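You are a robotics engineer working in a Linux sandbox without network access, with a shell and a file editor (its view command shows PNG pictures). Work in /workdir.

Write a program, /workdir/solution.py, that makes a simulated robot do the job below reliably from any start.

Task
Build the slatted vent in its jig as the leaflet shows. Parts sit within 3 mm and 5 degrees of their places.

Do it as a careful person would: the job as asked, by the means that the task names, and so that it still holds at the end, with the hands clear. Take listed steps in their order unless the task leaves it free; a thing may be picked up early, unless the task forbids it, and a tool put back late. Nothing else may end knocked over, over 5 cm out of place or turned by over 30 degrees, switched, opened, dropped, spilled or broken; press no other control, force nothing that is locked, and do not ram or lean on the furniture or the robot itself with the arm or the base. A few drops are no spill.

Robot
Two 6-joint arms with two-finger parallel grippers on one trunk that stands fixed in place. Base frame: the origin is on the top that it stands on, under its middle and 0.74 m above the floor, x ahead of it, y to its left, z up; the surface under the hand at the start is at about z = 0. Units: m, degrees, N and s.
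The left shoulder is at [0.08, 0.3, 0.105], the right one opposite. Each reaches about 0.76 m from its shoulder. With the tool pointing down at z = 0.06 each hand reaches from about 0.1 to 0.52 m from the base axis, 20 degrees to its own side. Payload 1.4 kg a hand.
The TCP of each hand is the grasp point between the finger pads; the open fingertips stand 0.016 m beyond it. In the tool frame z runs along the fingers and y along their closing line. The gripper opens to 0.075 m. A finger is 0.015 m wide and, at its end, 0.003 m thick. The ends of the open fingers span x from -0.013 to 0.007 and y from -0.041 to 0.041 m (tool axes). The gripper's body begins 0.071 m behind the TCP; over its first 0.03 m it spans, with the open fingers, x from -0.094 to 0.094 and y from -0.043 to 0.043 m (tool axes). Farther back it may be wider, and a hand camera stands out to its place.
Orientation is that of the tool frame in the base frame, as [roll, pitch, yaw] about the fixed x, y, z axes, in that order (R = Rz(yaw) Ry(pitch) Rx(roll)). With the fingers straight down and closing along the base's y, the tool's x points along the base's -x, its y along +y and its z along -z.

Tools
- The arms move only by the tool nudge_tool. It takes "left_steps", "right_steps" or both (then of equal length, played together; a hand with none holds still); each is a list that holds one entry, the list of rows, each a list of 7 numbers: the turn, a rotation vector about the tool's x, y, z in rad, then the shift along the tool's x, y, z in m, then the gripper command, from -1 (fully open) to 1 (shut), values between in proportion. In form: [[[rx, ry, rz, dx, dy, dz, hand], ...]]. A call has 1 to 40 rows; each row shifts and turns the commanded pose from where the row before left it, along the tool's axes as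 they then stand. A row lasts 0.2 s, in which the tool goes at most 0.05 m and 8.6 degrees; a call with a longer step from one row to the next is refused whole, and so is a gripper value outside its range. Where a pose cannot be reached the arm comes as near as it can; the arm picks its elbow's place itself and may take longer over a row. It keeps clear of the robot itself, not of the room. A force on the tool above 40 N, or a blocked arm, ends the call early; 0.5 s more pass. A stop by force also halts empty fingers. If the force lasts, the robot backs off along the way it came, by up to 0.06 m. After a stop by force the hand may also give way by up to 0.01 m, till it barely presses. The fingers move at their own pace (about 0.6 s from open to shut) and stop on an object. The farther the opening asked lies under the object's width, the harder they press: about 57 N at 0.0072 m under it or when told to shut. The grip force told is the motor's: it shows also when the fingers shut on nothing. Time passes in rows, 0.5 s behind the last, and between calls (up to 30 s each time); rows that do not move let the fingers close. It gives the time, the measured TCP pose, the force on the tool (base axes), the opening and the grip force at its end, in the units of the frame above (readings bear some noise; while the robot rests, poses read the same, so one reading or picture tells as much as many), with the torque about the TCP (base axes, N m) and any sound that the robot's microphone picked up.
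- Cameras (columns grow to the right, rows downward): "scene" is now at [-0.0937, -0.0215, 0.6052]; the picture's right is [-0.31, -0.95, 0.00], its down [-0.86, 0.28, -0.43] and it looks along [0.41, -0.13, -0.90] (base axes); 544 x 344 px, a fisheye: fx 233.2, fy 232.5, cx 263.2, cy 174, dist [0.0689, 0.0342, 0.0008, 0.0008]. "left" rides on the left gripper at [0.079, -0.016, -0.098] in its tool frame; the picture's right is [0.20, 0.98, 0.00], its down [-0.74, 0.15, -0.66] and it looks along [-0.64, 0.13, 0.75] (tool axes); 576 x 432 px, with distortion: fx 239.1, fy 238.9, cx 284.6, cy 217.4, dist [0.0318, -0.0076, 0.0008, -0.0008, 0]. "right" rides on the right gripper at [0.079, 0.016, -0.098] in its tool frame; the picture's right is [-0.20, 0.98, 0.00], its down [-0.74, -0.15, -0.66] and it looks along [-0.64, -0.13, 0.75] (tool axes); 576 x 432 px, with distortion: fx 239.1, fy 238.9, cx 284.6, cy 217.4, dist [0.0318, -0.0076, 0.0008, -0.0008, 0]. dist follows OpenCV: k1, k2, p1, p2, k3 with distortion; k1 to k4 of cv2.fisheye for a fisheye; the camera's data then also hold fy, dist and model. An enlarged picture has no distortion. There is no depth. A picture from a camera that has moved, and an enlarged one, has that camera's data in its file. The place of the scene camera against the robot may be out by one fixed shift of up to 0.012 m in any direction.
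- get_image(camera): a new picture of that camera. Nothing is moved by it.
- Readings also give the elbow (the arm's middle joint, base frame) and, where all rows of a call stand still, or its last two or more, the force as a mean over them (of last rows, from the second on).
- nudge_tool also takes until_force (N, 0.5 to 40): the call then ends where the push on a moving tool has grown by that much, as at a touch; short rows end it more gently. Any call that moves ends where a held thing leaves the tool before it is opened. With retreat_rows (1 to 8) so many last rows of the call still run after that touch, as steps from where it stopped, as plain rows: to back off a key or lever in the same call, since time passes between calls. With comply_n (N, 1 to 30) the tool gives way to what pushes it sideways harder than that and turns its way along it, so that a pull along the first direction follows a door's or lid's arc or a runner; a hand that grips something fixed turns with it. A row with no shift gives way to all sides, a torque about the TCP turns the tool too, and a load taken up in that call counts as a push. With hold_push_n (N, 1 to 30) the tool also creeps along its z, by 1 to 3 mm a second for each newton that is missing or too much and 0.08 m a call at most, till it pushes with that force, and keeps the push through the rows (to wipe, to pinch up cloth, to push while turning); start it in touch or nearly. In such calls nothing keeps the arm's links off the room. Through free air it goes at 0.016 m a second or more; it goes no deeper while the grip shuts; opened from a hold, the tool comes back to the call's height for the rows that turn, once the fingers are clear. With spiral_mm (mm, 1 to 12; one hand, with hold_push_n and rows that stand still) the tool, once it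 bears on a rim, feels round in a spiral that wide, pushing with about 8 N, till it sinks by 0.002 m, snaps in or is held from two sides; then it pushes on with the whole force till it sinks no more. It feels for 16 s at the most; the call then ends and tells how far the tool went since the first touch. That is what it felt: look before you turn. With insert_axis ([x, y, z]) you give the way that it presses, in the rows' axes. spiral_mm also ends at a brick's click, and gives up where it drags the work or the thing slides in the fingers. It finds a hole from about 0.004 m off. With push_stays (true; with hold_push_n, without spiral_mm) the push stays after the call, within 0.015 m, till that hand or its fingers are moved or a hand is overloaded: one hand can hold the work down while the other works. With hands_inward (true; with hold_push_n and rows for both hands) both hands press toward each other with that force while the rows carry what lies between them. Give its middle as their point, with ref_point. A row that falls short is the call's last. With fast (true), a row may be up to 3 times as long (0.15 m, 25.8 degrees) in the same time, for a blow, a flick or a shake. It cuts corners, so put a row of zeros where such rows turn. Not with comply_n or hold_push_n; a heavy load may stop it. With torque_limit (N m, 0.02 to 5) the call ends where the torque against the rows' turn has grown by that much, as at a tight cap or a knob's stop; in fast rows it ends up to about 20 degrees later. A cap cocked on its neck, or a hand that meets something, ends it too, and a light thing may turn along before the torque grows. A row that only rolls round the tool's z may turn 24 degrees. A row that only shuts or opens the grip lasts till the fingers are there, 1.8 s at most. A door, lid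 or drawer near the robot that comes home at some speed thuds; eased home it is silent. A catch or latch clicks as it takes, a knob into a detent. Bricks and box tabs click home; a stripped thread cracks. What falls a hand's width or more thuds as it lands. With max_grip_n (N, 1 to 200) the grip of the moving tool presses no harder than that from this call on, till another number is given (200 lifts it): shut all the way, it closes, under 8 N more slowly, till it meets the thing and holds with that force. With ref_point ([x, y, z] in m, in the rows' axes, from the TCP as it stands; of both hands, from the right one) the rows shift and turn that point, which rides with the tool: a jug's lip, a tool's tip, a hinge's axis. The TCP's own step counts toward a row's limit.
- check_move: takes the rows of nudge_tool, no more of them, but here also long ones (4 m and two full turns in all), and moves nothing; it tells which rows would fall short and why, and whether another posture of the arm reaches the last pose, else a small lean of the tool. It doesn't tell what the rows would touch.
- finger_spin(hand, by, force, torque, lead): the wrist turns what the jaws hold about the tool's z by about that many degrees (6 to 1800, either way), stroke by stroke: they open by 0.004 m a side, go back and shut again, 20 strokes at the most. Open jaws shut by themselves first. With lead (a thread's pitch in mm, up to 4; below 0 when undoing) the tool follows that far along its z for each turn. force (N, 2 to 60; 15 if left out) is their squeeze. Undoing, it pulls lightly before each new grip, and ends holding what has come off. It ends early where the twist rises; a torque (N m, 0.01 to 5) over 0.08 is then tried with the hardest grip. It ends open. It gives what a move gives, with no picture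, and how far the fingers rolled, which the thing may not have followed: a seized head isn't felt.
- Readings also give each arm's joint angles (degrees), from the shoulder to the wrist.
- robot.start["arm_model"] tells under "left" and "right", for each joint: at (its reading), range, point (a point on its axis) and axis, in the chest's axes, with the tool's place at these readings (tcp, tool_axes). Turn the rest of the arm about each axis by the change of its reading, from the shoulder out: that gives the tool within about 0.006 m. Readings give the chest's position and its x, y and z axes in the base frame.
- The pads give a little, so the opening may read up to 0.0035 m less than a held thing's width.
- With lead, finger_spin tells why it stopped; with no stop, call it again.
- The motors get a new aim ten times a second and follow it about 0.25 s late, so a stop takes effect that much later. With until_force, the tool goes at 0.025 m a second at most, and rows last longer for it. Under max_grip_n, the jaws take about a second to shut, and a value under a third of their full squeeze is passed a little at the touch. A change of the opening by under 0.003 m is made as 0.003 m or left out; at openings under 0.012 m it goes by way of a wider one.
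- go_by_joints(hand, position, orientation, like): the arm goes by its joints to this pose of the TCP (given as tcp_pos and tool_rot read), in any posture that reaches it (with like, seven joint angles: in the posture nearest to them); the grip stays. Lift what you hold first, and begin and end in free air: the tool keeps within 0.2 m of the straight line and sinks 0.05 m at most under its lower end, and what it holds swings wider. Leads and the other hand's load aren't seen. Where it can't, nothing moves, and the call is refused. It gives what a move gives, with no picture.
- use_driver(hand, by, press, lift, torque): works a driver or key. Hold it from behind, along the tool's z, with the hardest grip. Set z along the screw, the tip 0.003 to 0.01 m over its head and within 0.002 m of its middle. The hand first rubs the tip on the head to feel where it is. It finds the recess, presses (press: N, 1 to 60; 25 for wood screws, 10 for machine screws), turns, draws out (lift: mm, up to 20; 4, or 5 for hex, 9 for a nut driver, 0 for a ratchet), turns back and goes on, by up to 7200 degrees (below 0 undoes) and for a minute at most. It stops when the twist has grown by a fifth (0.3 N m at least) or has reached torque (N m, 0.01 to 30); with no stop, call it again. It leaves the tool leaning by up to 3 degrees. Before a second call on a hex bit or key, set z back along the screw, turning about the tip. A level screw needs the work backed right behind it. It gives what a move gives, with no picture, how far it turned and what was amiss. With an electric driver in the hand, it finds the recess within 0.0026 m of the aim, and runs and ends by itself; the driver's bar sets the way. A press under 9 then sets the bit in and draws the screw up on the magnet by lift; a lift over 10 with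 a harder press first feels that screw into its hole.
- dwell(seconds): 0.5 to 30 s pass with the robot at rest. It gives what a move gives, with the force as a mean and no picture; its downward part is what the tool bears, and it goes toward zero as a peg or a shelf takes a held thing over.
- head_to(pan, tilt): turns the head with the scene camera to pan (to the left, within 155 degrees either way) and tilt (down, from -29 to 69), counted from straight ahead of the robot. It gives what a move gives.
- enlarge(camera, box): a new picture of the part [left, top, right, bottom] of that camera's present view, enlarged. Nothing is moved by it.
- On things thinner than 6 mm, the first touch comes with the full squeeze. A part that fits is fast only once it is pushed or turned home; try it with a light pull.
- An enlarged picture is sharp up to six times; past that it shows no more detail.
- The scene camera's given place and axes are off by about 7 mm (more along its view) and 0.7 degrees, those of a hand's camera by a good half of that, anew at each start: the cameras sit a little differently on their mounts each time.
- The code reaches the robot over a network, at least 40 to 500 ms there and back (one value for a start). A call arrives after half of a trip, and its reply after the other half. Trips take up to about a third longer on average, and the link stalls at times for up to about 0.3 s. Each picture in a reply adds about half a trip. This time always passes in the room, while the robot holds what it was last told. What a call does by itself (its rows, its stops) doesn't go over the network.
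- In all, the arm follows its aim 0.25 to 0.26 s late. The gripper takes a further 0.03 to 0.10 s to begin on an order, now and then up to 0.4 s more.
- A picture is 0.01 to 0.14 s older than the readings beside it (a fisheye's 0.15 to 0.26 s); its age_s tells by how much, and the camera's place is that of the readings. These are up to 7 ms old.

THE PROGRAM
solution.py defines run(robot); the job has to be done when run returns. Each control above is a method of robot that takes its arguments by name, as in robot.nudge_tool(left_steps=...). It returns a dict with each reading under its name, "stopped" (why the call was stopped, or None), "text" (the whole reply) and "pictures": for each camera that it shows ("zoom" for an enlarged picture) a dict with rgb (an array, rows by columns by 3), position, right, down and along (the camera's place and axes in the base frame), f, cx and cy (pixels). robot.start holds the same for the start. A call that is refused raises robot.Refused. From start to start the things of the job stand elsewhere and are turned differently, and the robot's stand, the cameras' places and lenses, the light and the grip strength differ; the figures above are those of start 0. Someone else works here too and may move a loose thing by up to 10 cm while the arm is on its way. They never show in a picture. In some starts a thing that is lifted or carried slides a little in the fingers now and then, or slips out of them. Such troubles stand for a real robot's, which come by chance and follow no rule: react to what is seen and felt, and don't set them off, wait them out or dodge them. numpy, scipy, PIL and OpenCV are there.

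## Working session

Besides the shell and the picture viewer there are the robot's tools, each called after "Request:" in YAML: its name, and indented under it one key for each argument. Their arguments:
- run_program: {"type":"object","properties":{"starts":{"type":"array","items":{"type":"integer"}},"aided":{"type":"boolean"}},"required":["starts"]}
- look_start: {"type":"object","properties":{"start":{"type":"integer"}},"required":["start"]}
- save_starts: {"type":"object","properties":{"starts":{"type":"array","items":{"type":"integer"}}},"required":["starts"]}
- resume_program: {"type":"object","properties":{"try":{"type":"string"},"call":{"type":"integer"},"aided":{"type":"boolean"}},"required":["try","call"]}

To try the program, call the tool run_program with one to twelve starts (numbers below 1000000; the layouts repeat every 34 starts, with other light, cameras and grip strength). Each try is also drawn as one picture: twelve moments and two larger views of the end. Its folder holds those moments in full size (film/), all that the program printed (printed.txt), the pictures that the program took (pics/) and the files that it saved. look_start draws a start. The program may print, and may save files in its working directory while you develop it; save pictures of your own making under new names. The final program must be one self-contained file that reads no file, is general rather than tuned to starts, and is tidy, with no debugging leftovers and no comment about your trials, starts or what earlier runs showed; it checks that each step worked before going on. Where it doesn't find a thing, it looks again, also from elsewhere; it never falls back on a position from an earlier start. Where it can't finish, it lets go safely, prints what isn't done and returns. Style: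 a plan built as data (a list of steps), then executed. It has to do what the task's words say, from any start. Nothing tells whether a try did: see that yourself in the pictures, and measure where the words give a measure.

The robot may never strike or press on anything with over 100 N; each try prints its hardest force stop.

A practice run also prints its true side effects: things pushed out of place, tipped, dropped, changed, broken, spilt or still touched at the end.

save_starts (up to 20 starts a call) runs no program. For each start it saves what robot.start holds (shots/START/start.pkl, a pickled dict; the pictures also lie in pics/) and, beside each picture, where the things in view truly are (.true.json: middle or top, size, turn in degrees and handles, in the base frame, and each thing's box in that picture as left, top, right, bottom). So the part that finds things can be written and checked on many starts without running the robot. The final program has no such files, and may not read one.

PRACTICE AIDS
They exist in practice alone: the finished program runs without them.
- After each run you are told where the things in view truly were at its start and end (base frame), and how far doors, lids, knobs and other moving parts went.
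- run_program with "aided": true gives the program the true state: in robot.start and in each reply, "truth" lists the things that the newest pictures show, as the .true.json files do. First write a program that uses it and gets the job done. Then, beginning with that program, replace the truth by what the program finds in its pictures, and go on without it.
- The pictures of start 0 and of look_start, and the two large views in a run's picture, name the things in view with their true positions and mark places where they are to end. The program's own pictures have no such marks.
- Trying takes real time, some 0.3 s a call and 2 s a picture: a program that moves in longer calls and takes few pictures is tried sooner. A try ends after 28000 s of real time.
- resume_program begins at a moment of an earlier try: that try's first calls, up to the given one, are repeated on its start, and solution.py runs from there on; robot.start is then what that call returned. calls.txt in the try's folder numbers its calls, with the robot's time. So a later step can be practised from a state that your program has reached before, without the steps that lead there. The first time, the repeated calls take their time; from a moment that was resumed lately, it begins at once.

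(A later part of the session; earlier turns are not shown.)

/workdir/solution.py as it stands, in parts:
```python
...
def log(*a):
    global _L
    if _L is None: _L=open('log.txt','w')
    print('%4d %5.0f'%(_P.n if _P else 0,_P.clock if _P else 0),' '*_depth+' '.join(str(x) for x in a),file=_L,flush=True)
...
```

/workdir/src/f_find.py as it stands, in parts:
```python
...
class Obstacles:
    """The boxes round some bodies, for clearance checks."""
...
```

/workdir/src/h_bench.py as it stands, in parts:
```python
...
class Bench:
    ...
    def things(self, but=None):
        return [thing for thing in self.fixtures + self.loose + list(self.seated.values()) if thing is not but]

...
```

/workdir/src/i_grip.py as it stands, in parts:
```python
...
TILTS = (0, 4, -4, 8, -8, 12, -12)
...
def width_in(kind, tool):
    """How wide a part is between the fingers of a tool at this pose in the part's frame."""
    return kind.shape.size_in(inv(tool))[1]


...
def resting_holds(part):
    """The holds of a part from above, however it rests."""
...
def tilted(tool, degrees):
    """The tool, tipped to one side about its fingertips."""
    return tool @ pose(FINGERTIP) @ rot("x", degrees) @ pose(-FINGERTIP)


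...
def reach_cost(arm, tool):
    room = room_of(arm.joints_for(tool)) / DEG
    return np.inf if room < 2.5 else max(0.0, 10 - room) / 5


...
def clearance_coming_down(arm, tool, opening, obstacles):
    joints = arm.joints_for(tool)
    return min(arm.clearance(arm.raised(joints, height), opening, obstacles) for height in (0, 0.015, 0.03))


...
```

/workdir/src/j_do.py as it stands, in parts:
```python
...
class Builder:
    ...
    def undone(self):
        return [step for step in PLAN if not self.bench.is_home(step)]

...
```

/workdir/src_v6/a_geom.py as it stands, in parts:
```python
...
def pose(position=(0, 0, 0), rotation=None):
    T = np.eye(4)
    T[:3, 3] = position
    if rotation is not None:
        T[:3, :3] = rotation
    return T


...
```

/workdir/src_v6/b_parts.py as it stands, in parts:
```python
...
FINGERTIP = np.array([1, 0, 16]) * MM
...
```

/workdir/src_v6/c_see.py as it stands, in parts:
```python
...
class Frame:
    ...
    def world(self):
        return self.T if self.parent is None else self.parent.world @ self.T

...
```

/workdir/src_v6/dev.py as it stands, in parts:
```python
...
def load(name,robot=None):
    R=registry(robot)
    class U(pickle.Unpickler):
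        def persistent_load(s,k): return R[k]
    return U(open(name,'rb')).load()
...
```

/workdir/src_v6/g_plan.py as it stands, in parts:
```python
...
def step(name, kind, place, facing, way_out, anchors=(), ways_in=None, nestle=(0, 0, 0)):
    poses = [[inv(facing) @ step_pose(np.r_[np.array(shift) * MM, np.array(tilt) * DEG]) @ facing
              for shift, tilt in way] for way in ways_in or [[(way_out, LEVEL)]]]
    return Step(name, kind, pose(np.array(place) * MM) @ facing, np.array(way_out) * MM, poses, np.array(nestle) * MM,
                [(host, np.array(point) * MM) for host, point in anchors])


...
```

```bash
cd /workdir; for s in 58 59; do echo "=== $s"; grep -E "STEP|PICK|INSERT|SET_DOWN|HAND_OVER|PUSH |SETBACK|INJECT|STOPPED|SURVEY|SOUND|SEATED" runs/028_start$s/log.txt | cut -c1-250 | head -90; done
```

```text
=== 58
  23    46 SURVEY missing {} jig [307.72  -8.77] []
  32   104 ==== STEP near jamb real 177s
  32   104 PICK near jamb at [314. 193.  23.] up [-0.  0.  1.] left cost 0.0 z [ 0.  0. -1.] tip [ 0.  0. -1.] tilt 0 open 38 short 0
  45   137 INSERT [239.  -8.  35.] left cost 0.0 z [ 0.  0. -1.] tip [ 0.  0. -1.] tilt 0 open 28 short 0
  75   182  SEATED near jamb out 0.9 est-true [-0.2 -0.   0.4] y-90.0 t0 [  0.0  -0.0   0.4| 0.19 -0.27  0.05]
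  75   182 ==== STEP far jamb real 268s
  75   182 PICK far jamb at [303. 474.  23.] up [-0.  0.  1.] left cost 0.5 z [ 0.17  0.   -0.98] tip [ 0.  0. -0.] tilt 0 open 38 short 0
  87   206 INSERT [377. -10.  35.] left cost 0.5 z [ 0.17  0.   -0.98] tip [ 0.  0. -0.] tilt 0 open 28 short 0
  88   208  INJECT drop 0.06 [325. 457.  98.]
  90   211  SETBACK injected drop
 100   221   SURVEY missing {} jig [307.72  -8.77] []
 100   221 PICK far jamb at [321. 452.  23.] up [-0.  0.  1.] left cost 1.0 z [ 0.34  0.   -0.94] tip [0. 0. 1.] tilt 0 open 38 short 0
 109   249  STOPPED stopped in row 8 (left hand): the held thing left the tool; the commanded pose is now the measured one
 109   249  SETBACK the left arm was stopped (stopped in row 8 (left hand): the held thing left the tool; the commanded pose is now the measured one)
 121   270   SURVEY missing {} jig [307.72  -8.77] [('far jamb', [319.0, 438.0, 9.0], [0.0, 1.0, 0.0], 'est-true [-0.5  0.5  0. ] y-11.0 t90')]
 121   270 PICK far jamb at [320. 430.   9.] up [0. 1. 0.] left cost 2.9 z [ 0.26 -0.97 -0.  ] tip [60. -5. -0.] tilt 0 open 59 short 0
 131   301 HAND_OVER [260.   0. 200.] right cost 0.5 z [-0.17  0.   -0.98] tip [ 0.  0. -0.] tilt 0 open 40 short 0
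 153   348 INSERT [377. -10.  35.] right cost 0.2 z [-0.12  0.01 -0.99] tip [ 4.  0. 12.] tilt 0 open 30 short 0
 187   407  SEATED far jamb out 0.1 est-true [ 0.3 -0.5 -0.3] y-90.0 t0 [  0.1  -0.5  -0.3| 0.07 -1.16  0.10]
 187   407 ==== STEP left end board real 535s
 187   407 PICK end board at [450.  55.  23.] up [ 0. -0.  1.] left cost 0.4 z [ 0.  0. -1.] tip [0. 0. 3.] tilt 0 open 32 short 0
 200   445 INSERT [309. 113.  35.] left cost 0.0 z [ 0.  0. -1.] tip [0. 0. 3.] tilt 0 open 22 short 0
 201   451  INJECT drop 0.85 [319. 115. 130.]
 203   454  SETBACK injected drop
    actual = np.array([apply(self.seated[host].world @ inv(STEPS[host].home), point)
=== 59
  23    43 SURVEY missing {} jig [309.98  12.63] []
  32   101 ==== STEP near jamb real 186s
  32   101 PICK near jamb at [361. 224.  23.] up [ 0. -0.  1.] right cost 3.8 z [-0.77  0.   -0.64] tip [20.  0.  3.] tilt 0 open 38 short 0
  50   128 INSERT [241.  12.  35.] right cost 3.3 z [-0.77  0.   -0.64] tip [20.  0.  3.] tilt 0 open 28 short 0
  94   197  SEATED near jamb out 0.8 est-true [-0.2  0.2  0.3] y-90.0 t0 [  0.0   0.2   0.3| 0.18 -0.28 -0.08]
  94   197 ==== STEP far jamb real 297s
  94   197 PICK far jamb at [358. 283.  23.] up [0. 0. 1.] left cost 0.5 z [ 0.17  0.   -0.98] tip [ 0.  0. -0.] tilt 0 open 38 short 0
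 105   226  STOPPED stopped in row 5 (left hand): the held thing left the tool; the commanded pose is now the measured one
 105   226  SETBACK the left arm was stopped (stopped in row 5 (left hand): the held thing left the tool; the commanded pose is now the measured one)
 117   245   SURVEY missing {} jig [309.98  12.63] []
 117   245 PICK far jamb at [359. 283.  23.] up [0. 0. 1.] left cost 1.0 z [ 0.34  0.   -0.94] tip [0. 0. 1.] tilt 0 open 38 short 0
 127   272 INSERT [379.  14.  35.] left cost 1.0 z [ 0.34  0.   -0.94] tip [0. 0. 1.] tilt 0 open 28 short 0
 128   277  INJECT drop 0.92 [384.  40.  83.]
 130   280  SETBACK injected drop
 141   293   SURVEY missing {} jig [309.98  12.63] [('far jamb', [421.0, 32.0, 26.0], [-0.01, -1.0, -0.08], 'est-true [-0.1 -0.2  0.1] y-84.0 t95')]
 141   293 PICK far jamb at [418.  46.  26.] up [-0.01 -1.   -0.08] left cost 1.8 z [ 0.  1. -0.] tip [-90.   7.  -0.] tilt 0 open 66 short 0
 154   328 HAND_OVER [340.   0. 170.] right cost 1.0 z [-0.34  0.   -0.94] tip [0. 0. 1.] tilt 0 open 40 short 0
 155   332  STOPPED stopped in row 9 (left hand): the held thing left the tool; the commanded pose is now the measured one
 155   332  SETBACK the left arm was stopped (stopped in row 9 (left hand): the held thing left the tool; the commanded pose is now the measured one)
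 167   353   SURVEY missing {} jig [309.98  12.63] [('far jamb', [429.0, 11.0, 22.0], [0.04, -0.96, -0.28], 'est-true [ 0.  -0.3 -0.4] y-98.0 t107')]
 167   353 SETBACK no hand can bring the far jamb to its place
 175   368   SURVEY missing {} jig [309.98  12.63] [('far jamb', [429.0, 11.0, 22.0], [0.04, -0.96, -0.28], 'est-true [ 0.  -0.4 -0.4] y-98.0 t107'), ('end board', [564.0, 57.0, 6.0], [0.0, 1.0, 0.0], 'est-true [ 15.9   0.9 -17. ] y-174.0 t0')]
 175   368 SETBACK no hand can bring the far jamb to its place
 183   399   SURVEY missing {} jig [309.98  12.63] [('end board', [452.0, 94.0, 6.0], [0.0, 1.0, 0.0], 'est-true [-50.5  -2.4 -17. ] y-172.0 t0'), ('far jamb', [403.0, 7.0, 46.0], [-0.06, 0.78, 0.62], 'est-true [-26.4  -3.6  24.2] y-98.0 t107')]
 183   399 PICK far jamb at [400.  21.  46.] up [-0.06  0.78  0.62] right cost 5.3 z [ 0. -1. -0.] tip [30. -7. -0.] tilt -12 open 66 short 0
 188   444  SETBACK the fingers have no room at the far jamb
 198   459   SURVEY missing {} jig [309.98  12.63] [('end board', [445.0, 91.0, 12.0], [0.03, 1.0, -0.04], 'est-true [-56.6  -5.4 -11.1] y-172.0 t0'), ('far jamb', [419.0, -19.0, 23.0], [-0.02, 0.99, 0.11], 'est-true [-10.2 -30.2   1. ] y-98.0 t107')
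 198   459 PICK far jamb at [417.  -5.  23.] up [-0.02  0.99  0.11] right cost 5.3 z [ 0. -1. -0.] tip [-90.  -7.  -0.] tilt -12 open 66 short 0
 201   483  SETBACK the fingers have no room at the far jamb
 211   497   SURVEY missing {} jig [309.98  12.63] [('end board', [565.0, 57.0, 6.0], [0.0, 1.0, 0.0], 'est-true [ 16.5   1.  -17. ] y-174.0 t0'), ('far jamb', [416.0, 14.0, 37.0], [-0.05, -0.2, 0.98], 'est-true [-12.9   2.8  14.9] y-98.0 t107')]
 211   497 PICK far jamb at [414.  28.  37.] up [-0.05 -0.2   0.98] left cost 0.5 z [-0.  0. -1.] tip [ 0.  0. -1.] tilt 0 open 38 short 0
 214   524  SETBACK the far jamb is not where it was
 225   538   SURVEY missing {} jig [309.98  12.63] [('end board', [559.0, 57.0, 11.0], [0.05, 0.99, 0.09], 'est-true [ 10.9   1.  -12.4] y-174.0 t0'), ('far jamb', [415.0, 14.0, 31.0], [-0.07, 0.25, 0.96], 'est-true [-14.1   2.7   9.2] y-98.0 t107')]
 225   538 PICK far jamb at [413.  28.  31.] up [-0.07  0.25  0.96] left cost 2.0 z [-0.34  0.   -0.94] tip [0. 0. 1.] tilt 4 open 38 short 0
 227   555  SETBACK the far jamb is not where it was
 237   567   SURVEY missing {'far jamb': 1} jig [309.98  12.63] [('end board', [565.0, 58.0, 6.0], [0.04, 0.99, -0.17], 'est-true [ 16.8   1.7 -17.3] y-174.0 t0')]
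 241   582   SURVEY missing {} jig [309.98  12.63] [('end board', [565.0, 58.0, 5.0], [0.0, 0.99, -0.12], 'est-true [ 17.5   1.8 -18.4] y-174.0 t0'), ('far jamb', [429.0, 14.0, 23.0], [0.06, -0.97, -0.22], 'est-true [-0.1  2.5  1.4] y-98.0 t107')]
 241   582 PICK far jamb at [427.  28.  23.] up [ 0.06 -0.97 -0.22] right cost 3.5 z [-0.26  0.97 -0.  ] tip [90.  5. -0.] tilt 0 open 59 short 0
 260   624 HAND_OVER [260.   0. 200.] left cost 0.6 z [ 0.17  0.   -0.98] tip [ 0.  0. -0.] tilt 0 open 40 short 0
 281   661 INSERT [379.  14.  35.] left cost 0.1 z [ 0.17  0.   -0.98] tip [-0.  0.  2.] tilt 0 open 29 short 0
 301   701  SEATED far jamb out 0.8 est-true [-0.2  0.3  0.5] y-90.0 t0 [ -0.4   0.3   0.5| 0.12 -0.30 -0.09]
 301   701 ==== STEP left end board real 1168s
 301   701 PUSH end board at [555.  74.  12.] by [-23. 105.   0.] left cost 2.8 z [-0.41 -0.81  0.42] tip [-83.   7.  -0.] tilt 0 open 0 short 0
 305   715  SETBACK the fingers have no room at the end board
 315   730   SURVEY missing {} jig [309.98  12.63] [('end board', [563.0, 58.0, 6.0], [0.0, 1.0, 0.0], 'est-true [ 14.9   0.6 -17. ] y-175.0 t0')]
 315   730 PUSH end board at [560.  73.   6.] by [-12. 107.   0.] left cost 3.1 z [-0.3  -0.87  0.4 ] tip [-84.   0.   0.] tilt 0 open 0 short 0
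 320   750  SETBACK the fingers have no room at the end board
 330   766   SURVEY missing {} jig [309.98  12.63] [('end board', [477.0, 101.0, 6.0], [0.0, 1.0, 0.0], 'est-true [2.8 0.8 0. ] y157.0 t90'), ('end board', [509.0, 70.0, 13.0], [0.0, 0.95, -0.3], 'est-true [-0.   0.3  0.1] y175.0 t69')]
 330   766 PICK end board at [473. 116.   6.] up [0. 1. 0.] left cost 1.8 z [ 0. -1. -0.] tip [53. -4. -0.] tilt 0 open 66 short 0
 342   792 HAND_OVER [260.   0. 200.] right cost 2.2 z [ 0.64  0.   -0.77] tip [0. 0. 7.] tilt 0 open 34 short 0
 347   810  SETBACK the end board is not to be seen in the left hand
 351   817  SET_DOWN [155.  13.   6.] left cost 0.6 z [-0.03 -1.   -0.01] tip [52. -4.  1.] tilt 0 open 57 short 2
 381   867   SURVEY missing {} jig [309.98  12.63] [('end board', [522.0, 68.0, 6.0], [0.0, 1.0, 0.0], 'est-true [-1.2  0.4  0. ] y177.0 t90')]
 381   867 PICK end board at [519.  84.   6.] up [0. 1. 0.] left cost 3.1 z [-0.26 -0.97 -0.  ] tip [35. -2. -0.] tilt 0 open 66 short 0
 397   898 HAND_OVER [260.   0. 200.] right cost 1.8 z [-0.17  0.   -0.98] tip [0. 0. 4.] tilt 0 open 34 short 0
 418   946 INSERT [308. 135.  35.] right cost 1.3 z [-0.15  0.   -0.99] tip [ 0.  0. -1.] tilt 0 open 22 short 0
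 457  1007  SEATED left end board out -0.1 est-true [-0.4  0.  -0.2] y90.0 t0 [ -0.4  -0.2  -0.2| 0.17 -0.14 -0.10]
 457  1007 ==== STEP right end board real 1439s
 457  1007 PICK end board at [155.  14.   6.] up [-0.  1.  0.] left cost 1.5 z [ 0. -1. -0.] tip [35. -4. -0.] tilt 0 open 66 short 0
 474  1048 HAND_OVER [260.   0. 200.] right cost 0.0 z [ 0.  0. -1.] tip [0. 0. 3.] tilt 0 open 34 short 0
 495  1091 INSERT [ 311. -110.   35.] right cost 0.0 z [ 0.01 -0.   -1.  ] tip [-0.  0.  3.] tilt 0 open 23 short 0
 516  1131  SEATED right end board out 0.8 est-true [ 0.8 -0.2  0.6] y90.0 t180 [ -0.2  -0.0   0.6|-1.11 -0.09 -0.13]
 516  1131 ==== STEP slat 1 real 1546s
 516  1131 PICK slat at [ 288. -205.   28.] up [-0.    0.01  1.  ] right cost 0.0 z [ 0.  0. -1.] tip [ 0.  0. 12.] tilt 0 open 26 short 0
 528  1151 INSERT [309.  98.  38.] right cost 0.0 z [ 0.  0. -1.] tip [ 0.  0. 12.] tilt 0 open 16 short 0
 529  1156  INJECT drop 0.89 [307.  51. 124.]
 531  1159  SETBACK injected drop
 542  1172   SURVEY missing {} jig [309.98  12.63] [('slat', [301.0, 37.0, 65.0], [0.32, -0.0, 0.95], 'est-true [-2.   0.1  1.4] y-93.0 t22')]
 542  1172 PICK slat at [299.  50.  65.] up [ 0.32 -0.    0.95] right cost 1.5 z [ 0.5   0.   -0.87] tip [ 0.  0. 15.] tilt 0 open 26 short 0
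 558  1208 INSERT [308.  98.  38.] right cost 1.5 z [ 0.5   0.   -0.87] tip [ 0.  0. 15.] tilt 0 open 16 short 0
 579  1236  SEATED slat 1 out 0.4 est-true [0.9 0.4 0.3] y-90.0 t45 [ -0.1  -0.0  -0.0|-0.09 -0.12 -0.11]
 579  1236 ==== STEP slat 2 real 1673s
 579  1236 PICK slat at [ 289. -244.   28.] up [-0.    0.04  1.  ] right cost 0.5 z [ 0.17  0.   -0.98] tip [ 0.  0. 13.] tilt 0 open 26 short 0
 589  1254 INSERT [309.  64.  38.] right cost 0.5 z [ 0.17  0.   -0.98] tip [ 0.  0. 13.] tilt 0 open 16 short 0
 613  1287  SEATED slat 2 out 0.5 est-true [-1.2  0.5  0.4] y-90.0 t45 [ -1.2   0.1   0.1|-0.64  0.07  0.04]
 613  1287 ==== STEP slat 3 real 1737s
 613  1287 PICK slat at [ 290. -281.   28.] up [-0.    0.03  1.  ] right cost 0.5 z [ 0.17  0.   -0.98] tip [ 0.  0. 13.] tilt 0 open 26 short 0
 623  1305 INSERT [309.  30.  38.] right cost 0.5 z [ 0.17  0.   -0.98] tip [ 0.  0. 13.] tilt 0 open 16 short 0
 641  1332  SEATED slat 3 out 0.4 est-true [0.6 0.8 0.7] y-90.0 t45 [  0.6   0.4   0.4| 0.28  0.11 -0.08]
 641  1332 ==== STEP slat 4 real 1791s
 641  1332 PICK slat at [ 290. -320.   28.] up [-0.    0.02  1.  ] right cost 0.5 z [ 0.17  0.   -0.98] tip [ 0.  0. 13.] tilt 0 open 26 short 0
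 651  1350 INSERT [310.  -4.  38.] right cost 0.5 z [ 0.17  0.   -0.98] tip [ 0.  0. 13.] tilt 0 open 16 short 0
 672  1380  SEATED slat 4 out 0.1 est-true [-0.1  1.   0.2] y-90.0 t45 [ -1.1   0.6  -0.1|-0.00  0.03  0.03]
 672  1380 ==== STEP slat 5 real 1849s
 672  1380 PICK slat at [ 291. -357.   28.] up [-0.    0.01  1.  ] right cost 0.5 z [ 0.17  0.   -0.98] tip [ 0.  0. 13.] tilt 0 open 26 short 0
 684  1400 INSERT [310. -37.  38.] right cost 0.5 z [ 0.17  0.   -0.98] tip [ 0.  0. 13.] tilt 0 open 16 short 0
 705  1430  SEATED slat 5 out 0.5 est-true [0.3 0.6 0.4] y-90.0 t45 [ -0.7   0.2   0.1|-0.04 -0.28 -0.06]
 705  1430 ==== STEP slat 6 real 1898s
 705  1430 PICK slat at [ 291. -395.   28.] up [-0.    0.02  1.  ] right cost 0.5 z [-0.17  0.   -0.98] tip [ 0.  0. 13.] tilt 0 open 26 short 0
 717  1449 INSERT [311. -71.  38.] right cost 4.0 z [-0.17  0.   -0.98] tip [ 0.  0. 13.] tilt 0 open 16 short 30
```

```bash
cd /workdir; cat > /tmp/sl.py <<'EOF'
import glob,re
rows=[];n=0
for f in sorted(glob.glob('/workdir/runs/*/log.txt')):
    L=open(f).read().splitlines(); k=0; last=None; picks=0; out=[]
    for l in L:
        if ' PICK ' in l: picks+=1; last=l.split('PICK ')[1].split(' at')[0]; t0=l.split()[1]; ph='lift'
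        if 'INSERT' in l or 'SET_DOWN' in l: ph='carry'
        if 'HAND_OVER' in l: ph='ho'
        if 'ENTER' in l: ph='enter'
        if ('STOPPED' in l and 'left the tool' in l) or ('SETBACK' in l and 'slipped out' in l): out.append('%s#%d@%ss(%s)'%(last,picks,l.split()[1],ph))
    if picks>=16: n+=1
    if out: print(f.split('/')[-2],picks,out)
print(n)
EOF
python3 /tmp/sl.py
```

```text
018_start6 1 ['near jamb right#1@92s(carry)']
019_start3 5 ['far jamb#2@218s(lift)']
021_start11 22 ['near jamb#1@126s(lift)', 'long facing#17@1214s(lift)']
021_start13 25 ['near jamb#1@117s(lift)', 'far jamb#3@225s(carry)']
022_start38 21 ['short facing#19@1336s(lift)']
022_start39 22 ['long facing#16@1456s(lift)', 'long facing#17@1518s(lift)']
024_start35 20 ['short facing#17@1246s(carry)']
024_start71 20 ['long facing#16@1365s(lift)']
025_start20 19 ['long facing#16@961s(lift)']
025_start25 22 ['near jamb#1@134s(enter)']
025_start28 20 ['long facing#17@1064s(lift)']
025_start30 4 ['near jamb#1@125s(lift)']
028_start58 5 ['far jamb#3@249s(lift)']
028_start59 27 ['far jamb#2@226s(lift)', 'far jamb#4@332s(ho)']
75
```

```bash
cd /workdir; cat > /tmp/r8.py <<'EOF'
exec(open('/workdir/src/dev.py').read())
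B=load(sys.argv[1]); b=B.bench; P=B.planner; step=B.undone()[0]; print(step.name)
for p in b.loose:
    if p.parent is None: print('  ',p.name,(p.world[:3,3]*1e3).round(),p.world[2,:3].round(2),p.is_adrift)
part=[p for p in b.loose if p.kind is step.kind][0]; things=b.things()
for h in resting_holds(part)[:int(sys.argv[2]) if len(sys.argv)>2 else 20]:
  for a in b.arms:
    best=None
    for tilt in TILTS:
        tool=tilted(part.world@h.tool,tilt); r=reach_cost(a,tool)
        if r==np.inf: continue
        for spare in (0.013,0.008):
            op=width_in(part.kind,h.tool)+spare
            c=clearance_coming_down(a,tool,op,Obstacles(things))
            if best is None or c>best[0]: best=(c,tilt,spare,r,tool,op)
    if best:
        c,tilt,spare,r,tool,op=best
        who=min(things,key=lambda t:clearance_coming_down(a,tool,op,Obstacles([t])))
        print(a.hand,'cost %.1f'%h.cost,((h.tool@pose(FINGERTIP))[:3,3]*1e3).round(),h.tool[:3,2].round(2),'clear %.1f tilt %d spare %.0f reach %.1f'%(c*1e3,tilt,spare*1e3,r),who.name)
EOF
python3 /tmp/r8.py runs/028_start59/state_167.pkl 24; cat /tmp/sv.py
```

```text
far jamb
   end board [499. 111.  23.] [-0. -0.  1.] False
   end board [547.  64.  23.] [-0.  0.  1.] False
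   short facing [ 504. -262.    6.] [ 0. -0.  1.] False
   long facing [335. 331.   6.] [-0.  0.  1.] False
   long facing [344. 415.   6.] [-0.  0.  1.] False
   short facing [ 409. -300.    6.] [0. 0. 1.] False
   far jamb [427.  25.  22.] [ 0.04 -0.96 -0.28] True
left cost 0.0 [ 0.  7. -0.] [-0.  1. -0.] clear -2.8 tilt 12 spare 13 reach 1.1 jig
left cost 0.5 [-30.   7.  -0.] [-0.  1. -0.] clear -3.9 tilt 12 spare 13 reach 0.4 jig
right cost 0.8 [ 0.  5. -0.] [-0.26  0.97 -0.  ] clear -1.7 tilt 12 spare 13 reach 1.3 jig
left cost 0.8 [ 0.  5. -0.] [ 0.26  0.97 -0.  ] clear -1.9 tilt -12 spare 13 reach 1.1 jig
left cost 0.8 [ 0.  5. -0.] [ 0.26  0.97 -0.  ] clear -2.2 tilt 12 spare 13 reach 0.9 jig
left cost 1.0 [-60.   7.  -0.] [-0.  1. -0.] clear -3.0 tilt 8 spare 13 reach 1.2 jig
left cost 1.0 [-60.   7.  -0.] [ 0.  1. -0.] clear -4.9 tilt -12 spare 13 reach 1.4 jig
right cost 1.0 [60.  7. -0.] [-0.  1. -0.] clear -1.0 tilt 12 spare 8 reach 1.4 dowel block
right cost 1.2 [30.  5. -0.] [-0.26  0.97 -0.  ] clear -1.8 tilt 12 spare 8 reach 0.4 dowel block
left cost 1.2 [30.  5. -0.] [ 0.26  0.97 -0.  ] clear -3.4 tilt 8 spare 8 reach 1.3 dowel block
left cost 1.2 [-30.   5.  -0.] [ 0.26  0.97 -0.  ] clear -0.9 tilt -8 spare 13 reach 1.3 jig
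left cost 1.2 [-30.   5.  -0.] [ 0.26  0.97 -0.  ] clear -3.4 tilt 12 spare 13 reach 0.2 jig
right cost 1.5 [90.  7. -0.] [-0.  1. -0.] clear 0.1 tilt 12 spare 13 reach 0.5 dowel block
# sv.py run call: all survey views with the known parts
exec(open('/workdir/src/dev.py').read())
B,views=load(f'/workdir/runs/{sys.argv[1]}/survey_{sys.argv[2]}.pkl'); ims=[]
for v in views[::-1]:
    im=np.clip(v.rgb,0,255).astype(np.uint8)[:,:,::-1].copy()
    for p in B.loose:
        if p.parent is None: wire(im,v,p.shape,p.world,(0,255,255) if p.is_adrift else (255,255,0))
    ims.append(cv2.resize(im,(int(im.shape[1]*700/im.shape[0]),700)))
cv2.imwrite('pics/m2.png',np.hstack(ims))
for p in B.loose:
    if p.parent is None: print(p.name,(p.world[:3,3]*1e3).round(),p.world[2,:3].round(2))
```

```bash
cd /workdir; grep -E "STEP|PICK|INSERT|SET_DOWN|HAND_OVER|PUSH |SETBACK|INJECT|STOPPED|SURVEY|SOUND|SEATED" runs/028_start55/log.txt | cut -c1-250 | head -75
```

```text
  23    48 SURVEY missing {} jig [321.27   5.19] []
  32   110 ==== STEP near jamb real 187s
  32   110 PICK near jamb at [339. 208.  23.] up [-0.  0.  1.] left cost 0.0 z [ 0.  0. -1.] tip [ 0.  0. -1.] tilt 0 open 38 short 0
  45   144 INSERT [252.   5.  35.] left cost 0.0 z [ 0.  0. -1.] tip [ 0.  0. -1.] tilt 0 open 28 short 0
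  46   149  INJECT drop 0.46 [318. 116.  89.]
  48   152  SETBACK injected drop
  58   164   SURVEY missing {} jig [321.27   5.19] [('near jamb', [327.0, 114.0, 39.0], [0.0, -0.84, 0.54], 'est-true [-0.4  0.5  0.3] y-54.0 t51')]
  58   164 PICK near jamb at [336. 120.  39.] up [ 0.   -0.84  0.54] left cost 4.2 z [ 0.  1. -0.] tip [30.  7. -0.] tilt 12 open 66 short 0
  68   198 HAND_OVER [340.   0. 170.] right cost 0.0 z [-0.  0. -1.] tip [ 0.  0. -1.] tilt 0 open 40 short 0
  80   231  SETBACK the near jamb is not to be seen in the left hand
  97   273   SURVEY missing {'near jamb': 1} jig [321.27   5.19] []
 101   290   SURVEY missing {'near jamb': 1} jig [321.27   5.19] []
 104   296   SURVEY missing {} jig [321.27   5.19] [('near jamb', [337.0, 1.0, 44.0], [0.12, -0.99, -0.06], 'est-true [0.5 0.4 0.5] y-151.0 t86')]
 104   296 PICK near jamb at [346.   7.  44.] up [ 0.12 -0.99 -0.06] left cost 1.0 z [ 0.  1. -0.] tip [60.  7. -0.] tilt 0 open 66 short 0
 114   323 HAND_OVER [340.   0. 170.] right cost 0.0 z [-0.  0. -1.] tip [ 0.  0. -1.] tilt 0 open 40 short 0
 120   346  SETBACK the near jamb is the other way round
 137   386   SURVEY missing {'near jamb': 1} jig [321.27   5.19] []
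 141   403   SURVEY missing {'near jamb': 1} jig [321.27   5.19] []
 144   408   SURVEY missing {} jig [321.27   5.19] [('near jamb', [366.0, 0.0, 57.0], [0.02, 0.88, -0.48], 'est-true [-6.4 33.2 30. ] y14.0 t90')]
 144   408 PICK near jamb at [375.   6.  57.] up [ 0.02  0.88 -0.48] left cost 6.0 z [ 0.5  -0.87 -0.  ] tip [-60.  -4.  -0.] tilt 12 open 66 short 0
 146   426  SETBACK the near jamb is not where it was
 156   440   SURVEY missing {'near jamb': 1} jig [321.27   5.19] []
 160   458   SURVEY missing {} jig [321.27   5.19] [('near jamb', [463.0, 45.0, 59.0], [-0.0, -0.99, -0.11], 'est-true [91.3 78.2 32.2] y14.0 t90')]
 160   458 PICK near jamb at [472.  51.  59.] up [-0.   -0.99 -0.11] left cost 1.8 z [-0.26  0.97 -0.  ] tip [60.  5. -0.] tilt 0 open 66 short 0
 162   466  SETBACK the near jamb is not where it was
 172   480   SURVEY missing {'near jamb': 1} jig [321.27   5.19] []
 176   498   SURVEY missing {'near jamb': 1} jig [321.27   5.19] []
 179   504   SURVEY missing {} jig [321.27   5.19] [('near jamb', [356.0, -7.0, 54.0], [0.22, 0.87, -0.44], 'est-true [-15.9  25.7  27.1] y14.0 t90')]
 179   504 PICK near jamb at [365.  -2.  54.] up [ 0.22  0.87 -0.44] right cost 1.2 z [ 0. -1. -0.] tip [30. -7. -0.] tilt 0 open 66 short 0
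 183   531  SETBACK the near jamb is not where it was
 194   546   SURVEY missing {'near jamb': 1} jig [321.27   5.19] []
 198   564   SURVEY missing {'near jamb': 1} jig [321.27   5.19] []
 201   570   SURVEY missing {} jig [321.27   5.19] [('near jamb', [366.0, -3.0, 55.0], [0.05, 0.88, -0.47], 'est-true [-6.4 30.4 28.5] y14.0 t90')]
 201   570 PICK near jamb at [375.   3.  55.] up [ 0.05  0.88 -0.47] right cost 2.2 z [ 0. -1. -0.] tip [30. -7. -0.] tilt 0 open 66 short 0
 205   601  SETBACK the near jamb is not where it was
 216   616   SURVEY missing {'near jamb': 1} jig [321.27   5.19] []
 220   634   SURVEY missing {} jig [321.27   5.19] [('near jamb', [466.0, 37.0, 50.0], [-0.0, -1.0, 0.09], 'est-true [93.6 69.9 23.4] y14.0 t90')]
 220   634 PICK near jamb at [475.  43.  50.] up [-0.   -1.    0.09] left cost 1.5 z [-0.  1. -0.] tip [90.  7. -0.] tilt 0 open 66 short 0
 222   643  SETBACK the near jamb is not where it was
 232   657   SURVEY missing {'near jamb': 1} jig [321.27   5.19] []
 236   675   SURVEY missing {} jig [321.27   5.19] [('near jamb', [458.0, 49.0, 57.0], [-0.03, -0.98, 0.19], 'est-true [85.9 82.2 30. ] y14.0 t90')]
 236   675 PICK near jamb at [467.  55.  57.] up [-0.03 -0.98  0.19] left cost 1.1 z [-0.  1. -0.] tip [60.  7. -0.] tilt 0 open 66 short 0
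 238   684  SETBACK the near jamb is not where it was
 248   698   SURVEY missing {'near jamb': 1} jig [321.27   5.19] []
 252   715   SURVEY missing {'near jamb': 1} jig [321.27   5.19] []
 255   721   SURVEY missing {} jig [321.27   5.19] [('near jamb', [322.0, -12.0, 56.0], [0.09, 0.88, -0.47], 'est-true [-49.6  20.8  29.5] y14.0 t90')]
 255   721 PICK near jamb at [332.  -7.  56.] up [ 0.09  0.88 -0.47] left cost 6.0 z [ 0.5  -0.87 -0.  ] tip [60. -4. -0.] tilt 12 open 66 short 0
 257   738  SETBACK the near jamb is not where it was
 267   752   SURVEY missing {'near jamb': 1} jig [321.27   5.19] []
 271   769   SURVEY missing {'near jamb': 1} jig [321.27   5.19] []
 274   774   SURVEY missing {} jig [321.27   5.19] [('near jamb', [350.0, -36.0, 39.0], [0.03, 0.88, -0.47], 'est-true [-21.8  -2.8  11.9] y14.0 t90')]
 274   774 PICK near jamb at [360. -31.  39.] up [ 0.03  0.88 -0.47] left cost 5.9 z [ 0.5  -0.87 -0.  ] tip [30. -4. -0.] tilt 12 open 66 short 0
 276   795  SETBACK the near jamb is not where it was
 287   810   SURVEY missing {'near jamb': 1} jig [321.27   5.19] []
 291   825   SURVEY missing {'near jamb': 1} jig [321.27   5.19] []
 294   830   SURVEY missing {} jig [321.27   5.19] [('near jamb', [321.0, -13.0, 56.0], [0.1, 0.88, -0.46], 'est-true [-50.8  19.6  28.8] y14.0 t90')]
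 294   830 PICK near jamb at [331.  -8.  56.] up [ 0.1   0.88 -0.46] right cost 1.8 z [ 0. -1. -0.] tip [60. -7. -0.] tilt 0 open 66 short 0
 298   856  SETBACK the near jamb is not where it was
 308   870   SURVEY missing {'near jamb': 1} jig [321.27   5.19] []
 312   886   SURVEY missing {} jig [321.27   5.19] [('near jamb', [460.0, 49.0, 56.0], [0.0, -0.98, 0.19], 'est-true [88.4 81.7 29.1] y14.0 t90')]
 312   886 PICK near jamb at [470.  54.  56.] up [ 0.   -0.98  0.19] left cost 2.3 z [-0.  1. -0.] tip [90.  7. -0.] tilt 0 open 66 short 0
 314   894  SETBACK the near jamb is not where it was
 324   907   SURVEY missing {'near jamb': 1} jig [321.27   5.19] []
 328   923   SURVEY missing {'near jamb': 1} jig [321.27   5.19] []
 331   927   SURVEY missing {} jig [321.27   5.19] [('near jamb', [361.0, 1.0, 58.0], [0.18, 0.87, -0.45], 'est-true [-10.5  34.2  31.3] y14.0 t90')]
 331   927 PICK near jamb at [371.   7.  58.] up [ 0.18  0.87 -0.45] right cost 2.0 z [ 0.26 -0.97 -0.  ] tip [30. -5. -0.] tilt 0 open 66 short 0
 335   955  SETBACK the near jamb is not where it was
 345   969   SURVEY missing {'near jamb': 1} jig [321.27   5.19] []
 349   985   SURVEY missing {'near jamb': 1} jig [321.27   5.19] []
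 352   990   SURVEY missing {} jig [321.27   5.19] [('near jamb', [351.0, -40.0, 37.0], [0.05, 0.87, -0.5], 'est-true [-21.3  -7.2   9.8] y14.0 t90')]
 352   990 PICK near jamb at [360. -35.  37.] up [ 0.05  0.87 -0.5 ] right cost 4.0 z [ 0.5  -0.87 -0.  ] tip [90. -4. -0.] tilt 0 open 66 short 0
 356  1012  SETBACK the near jamb is not where it was
 366  1026   SURVEY missing {'near jamb': 1} jig [321.27   5.19] []
 370  1041   SURVEY missing {} jig [321.27   5.19] [('near jamb', [461.0, 50.0, 57.0], [-0.0, -0.98, 0.18], 'est-true [89.3 82.6 29.6] y14.0 t90')]
 370  1041 PICK near jamb at [470.  55.  57.] up [-0.   -0.98  0.18] left cost 2.4 z [-0.26  0.97 -0.  ] tip [90.  5. -0.] tilt 0 open 66 short 0
```

```bash
cd /workdir; awk '$1>=66 && $1<=137' runs/028_start55/log.txt | cut -c1-260; cat /tmp/o.py
```

```text
  66   194  look l inn [  0.4  -0.4  -0.2|-0.01  0.06  0.05] sup 0.60/452 held 0.56/55 [ -0.4   0.3  -0.8| 0.28 -0.66  1.28] est-true [-0.4  0.4 -0.8] y-54.0 t51
  67   198  follow miss [ 0.08  0.15  0.68 -0.45  0.06  0.08] F[-2.  2. -3.]
  68   198  look l inn [ -0.4  -0.4   0.5| 0.06  0.02  0.06] sup 0.63/484 held 0.62/39 [  0.6   0.2  -0.8| 0.26 -0.66  0.84] est-true [ 0.8 -0.8  0.1] y-54.0 t52
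  68   198 HAND_OVER [340.   0. 170.] right cost 0.0 z [-0.  0. -1.] tip [ 0.  0. -1.] tilt 0 open 40 short 0
  69   206  go l n 4 miss [-0.15  0.43  0.19  0.43  0.84 -0.27]
  70   206  look l inn [ -1.6  -2.8   2.4| 0.26 -0.40  0.60] sup 0.63/415 held 0.60/60 [ 30.7   0.3   4.4| 0.87 126.29 -126.48] est-true [ 1.5 -0.8 -0.3] y-152.0 t55
  71   215  go r n 4 miss [ 0.06  0.12 -0.2   0.27  0.14  0.02]
  72   217  go r n 2 miss [-0.03  0.06  0.3  -0.19 -0.09  0.22]
  73   217  look r inn [ -0.4   0.4  -1.2| 0.07 -0.72 -0.29] sup 0.60/746 part 0.34/155 [ -0.7  -4.1 -64.3|-4.17 -4.54 -0.10] est-true [-0.5  3.8  0.7] y-151.0 t55
  74   217  look r inn [ -0.2  -0.3  -0.1|-0.07  0.02  0.02] sup 0.60/756 part 0.36/163 [ -1.0  -4.3 -64.7|-4.77 -4.45 -0.09] est-true [-0.2  4.2  0.8] y-151.0 t55
  75   222  follow miss [-0.01 -0.37  0.2  -0.03  0.57 -0.22] F[-3.  0. -2.]
  76   222  look r inn [ -0.6  -0.5  -0.5| 0.14 -0.04 -0.08] sup 0.59/696 part 0.33/175 [ -0.3  -1.8 -35.4|-3.15 -1.70 -0.86] est-true [0.3 0.7 2.7] y-151.0 t55
  77   227  follow miss [-0.01 -0.42  0.46 -2.79  0.49  0.04] F[-2.  1. -0.]
  78   227  look r inn [ -1.3   0.1   0.7|-0.01  0.04 -0.11] sup 0.61/691 part 0.34/158 [ -0.0  -1.3 -33.9| 6.15 -3.06 -1.57] est-true [ 6.9 -0.2  1.9] y-151.0 t55
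  79   231  follow miss [ 0.02 -0.15 -0.01  0.03 -0.04  0.22] F[0. 0. 0.]
  80   231  look r inn [  0.9   0.1  -0.9|-0.03 -0.02  0.34] sup 0.58/675 part 0.25/173 [ -5.8  -5.0 -18.6|-2.56  2.04 -0.07] est-true [6.9 2.4 9.8] y-151.0 t55
  80   231  SETBACK the near jamb is not to be seen in the left hand
  80   231 RECOVER
  83   236  opening 40.0 -> 40.0 F[-0.  0. -1.]
  83   236  WITHDRAW
  84   240   follow miss [ 0.2   0.04 -0.47 -4.53 -0.12  0.06] F[1. 0. 1.]
  85   247  follow miss [-0.16 -0.05 -0.02  0.29 -0.05 -0.35] F[ 1. -1. -1.]
  87   250  opening 57.3 -> 57.3 F[ 1. -1. -2.]
  87   250  WITHDRAW
  88   253   follow miss [ 0.06 -0.48  0.07 -0.29  0.1   0.14] F[ 0. -0. -0.]
  90   265  go l n 4 miss [ 0.19 -0.34 -0.02 -0.23 -0.3   0.38]
  91   273  go r n 4 miss [-0.03 -0.05 -0.27  0.12 -0.23 -0.13]
  93   273  presence -59.2
  93   273  SEARCH
  97   273   SURVEY missing {'near jamb': 1} jig [321.27   5.19] []
  99   290   go l n 4 miss [ 0.05 -0.27  0.16 -0.08 -0.08  0.3 ]
 100   290   look l inn [ -0.6   0.4  -0.1|-0.09 -0.74 -0.08] sup 0.64/879
 101   290   SURVEY missing {'near jamb': 1} jig [321.27   5.19] []
 102   296   go l n 4 miss [-0.16  0.09  0.32 -0.3  -0.06 -0.23]
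 103   296   look l inn [ -0.2  -0.4   0.1|-0.35  0.06 -0.14] sup 0.63/617
 104   296   SURVEY missing {} jig [321.27   5.19] [('near jamb', [337.0, 1.0, 44.0], [0.12, -0.99, -0.06], 'est-true [0.5 0.4 0.5] y-151.0 t86')]
 104   296 planned in 3s
 104   296 PICK near jamb at [346.   7.  44.] up [ 0.12 -0.99 -0.06] left cost 1.0 z [ 0.  1. -0.] tip [60.  7. -0.] tilt 0 open 66 short 0
 105   307  go l n 4 miss [ 0.02 -0.03 -0.22 -0.21 -0.16  0.05]
 106   307  look l inn [ -0.7   0.9  -0.2|-0.64 -0.10 -0.01] sup 0.65/901 part 0.63/81 [-11.5  75.0   3.0|-1.84  0.02  0.55] est-true [ 0.9  0.3 -0.1] y-151.0 t86
 107   311  go l n 1 miss [-0.09 -0.28  0.05  0.01 -0.37 -0.24]
 108   311  look l inn [ -0.6   0.5  -0.1|-0.17 -0.15 -0.01] sup 0.64/689 part 0.62/60 [ -8.3  33.2   9.3| 5.01  0.49  2.63] est-true [ 1.1  0.2 -0.1] y-151.0 t86
 109   316  lower 37.5 mm, short -1.7 others [-0.02  5.68  0.34 -0.26 -0.05 -0.03] F[-4.  3.  1.]
 110   316  look l inn [ -0.4  -0.5  -0.1|-0.05  0.01 -0.05] sup 0.65/527 part 0.61/51 [ -0.4  -3.1  -1.0|-0.17  0.13  0.74] est-true [ 1.2  0.1 -0.2] y-151.0 t86
 111   318  opening 0.0 -> 45.8 F[-4.  2.  0.]
 112   318  look l inn [ -0.1  -0.2  -0.0| 0.00 -0.03 -0.01] sup 0.64/542 held 0.54/35 [ -0.3  -3.0  -0.2| 0.04 -0.14  0.59] seat [ 94.4   1.8   7.8|-95.61 49.19 83.09] est-true [ 2.2  0.5 -0.2] y-151.0 t86
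 113   323  follow miss [ 0.07  0.13  0.79 -0.6  -0.03  0.06] F[-5.  3. -4.]
 114   323  look l inn [  0.5   0.3   0.4|-0.23  0.06  0.04] sup 0.64/784 held 0.69/23 [ -0.3  -3.0  -0.2| 0.05 -0.13  0.58] est-true [ 1.7 -0.  -0.9] y-151.0 t86
 114   323 HAND_OVER [340.   0. 170.] right cost 0.0 z [-0.  0. -1.] tip [ 0.  0. -1.] tilt 0 open 40 short 0
 116   334  go l n 4 miss [ 0.05  0.94 -0.09  0.77  1.08 -0.31]
 117   334  look l inn [ -3.2  -1.5   1.3| 0.28 -0.34  0.59] sup 0.56/288 held 0.78/54 [ 59.7   0.0   8.3| 0.08 127.17 -127.20] est-true [-0.3 -1.9 -1.5] y27.0 t127
 118   343  go r n 4 miss [ 0.05  0.22 -0.13  0.19  0.02 -0.01]
 119   346  go r n 6 miss [ 0.19 -0.18  0.28  0.06  0.08 -0.1 ]
 120   346  look r inn [  0.7  -0.1  -0.5| 0.04 -0.13 -0.02] sup 0.63/718 part 0.35/121 [ -8.7   0.9 -60.6| 4.97 -1.68  0.06] est-true [3.5 1.2 1. ] y27.0 t127
 120   346  SETBACK the near jamb is the other way round
 120   346 RECOVER
 123   352  opening 40.0 -> 40.0 F[ 2. -1.  0.]
 123   352  WITHDRAW
 124   355   follow miss [ 0.12  0.03  0.13  0.06  0.64 -0.01] F[ 2.  0. -0.]
 125   360  follow miss [ 0.02 -0.33 -0.61  0.24  0.03 -0.09] F[-1. -2.  0.]
 127   363  opening 55.8 -> 55.6 F[-1. -1.  0.]
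 127   363  WITHDRAW
 128   366   follow miss [ 0.15 -0.68  0.25 -0.65  0.18  0.16] F[-0.  1. -0.]
 130   378  go l n 4 miss [ 0.11 -0.22 -0.26 -0.12 -0.35  0.21]
 131   386  go r n 4 miss [ 0.08  0.07 -0.59  0.12 -0.01 -0.02]
 133   386  presence -60.8
 133   386  SEARCH
 137   386   SURVEY missing {'near jamb': 1} jig [321.27   5.19] []
import sys,cv2,numpy as np
run=sys.argv[1]; ims=[]
for a in sys.argv[2:]:
    c,_,v=a.partition('_'); im=cv2.imread(f'/workdir/runs/{run}/ov/{int(c):04d}_{v or 0}.jpg')
    s=min(520/im.shape[1],390/im.shape[0]); im=cv2.resize(im,None,fx=s,fy=s,interpolation=cv2.INTER_AREA); o=np.zeros((390,520,3),np.uint8); o[:im.shape[0],:im.shape[1]]=im; ims.append(o)
while len(ims)%3 and len(ims)>3: ims.append(ims[0]*0)
cv2.imwrite('/workdir/pics/m.png',np.vstack([np.hstack(ims[i:i+3]) for i in range(0,len(ims),3)]))
```

```bash
cd /workdir; python3 /tmp/o.py 028_start55 70 73 76 78 80 120
```

```text
(no output)
```

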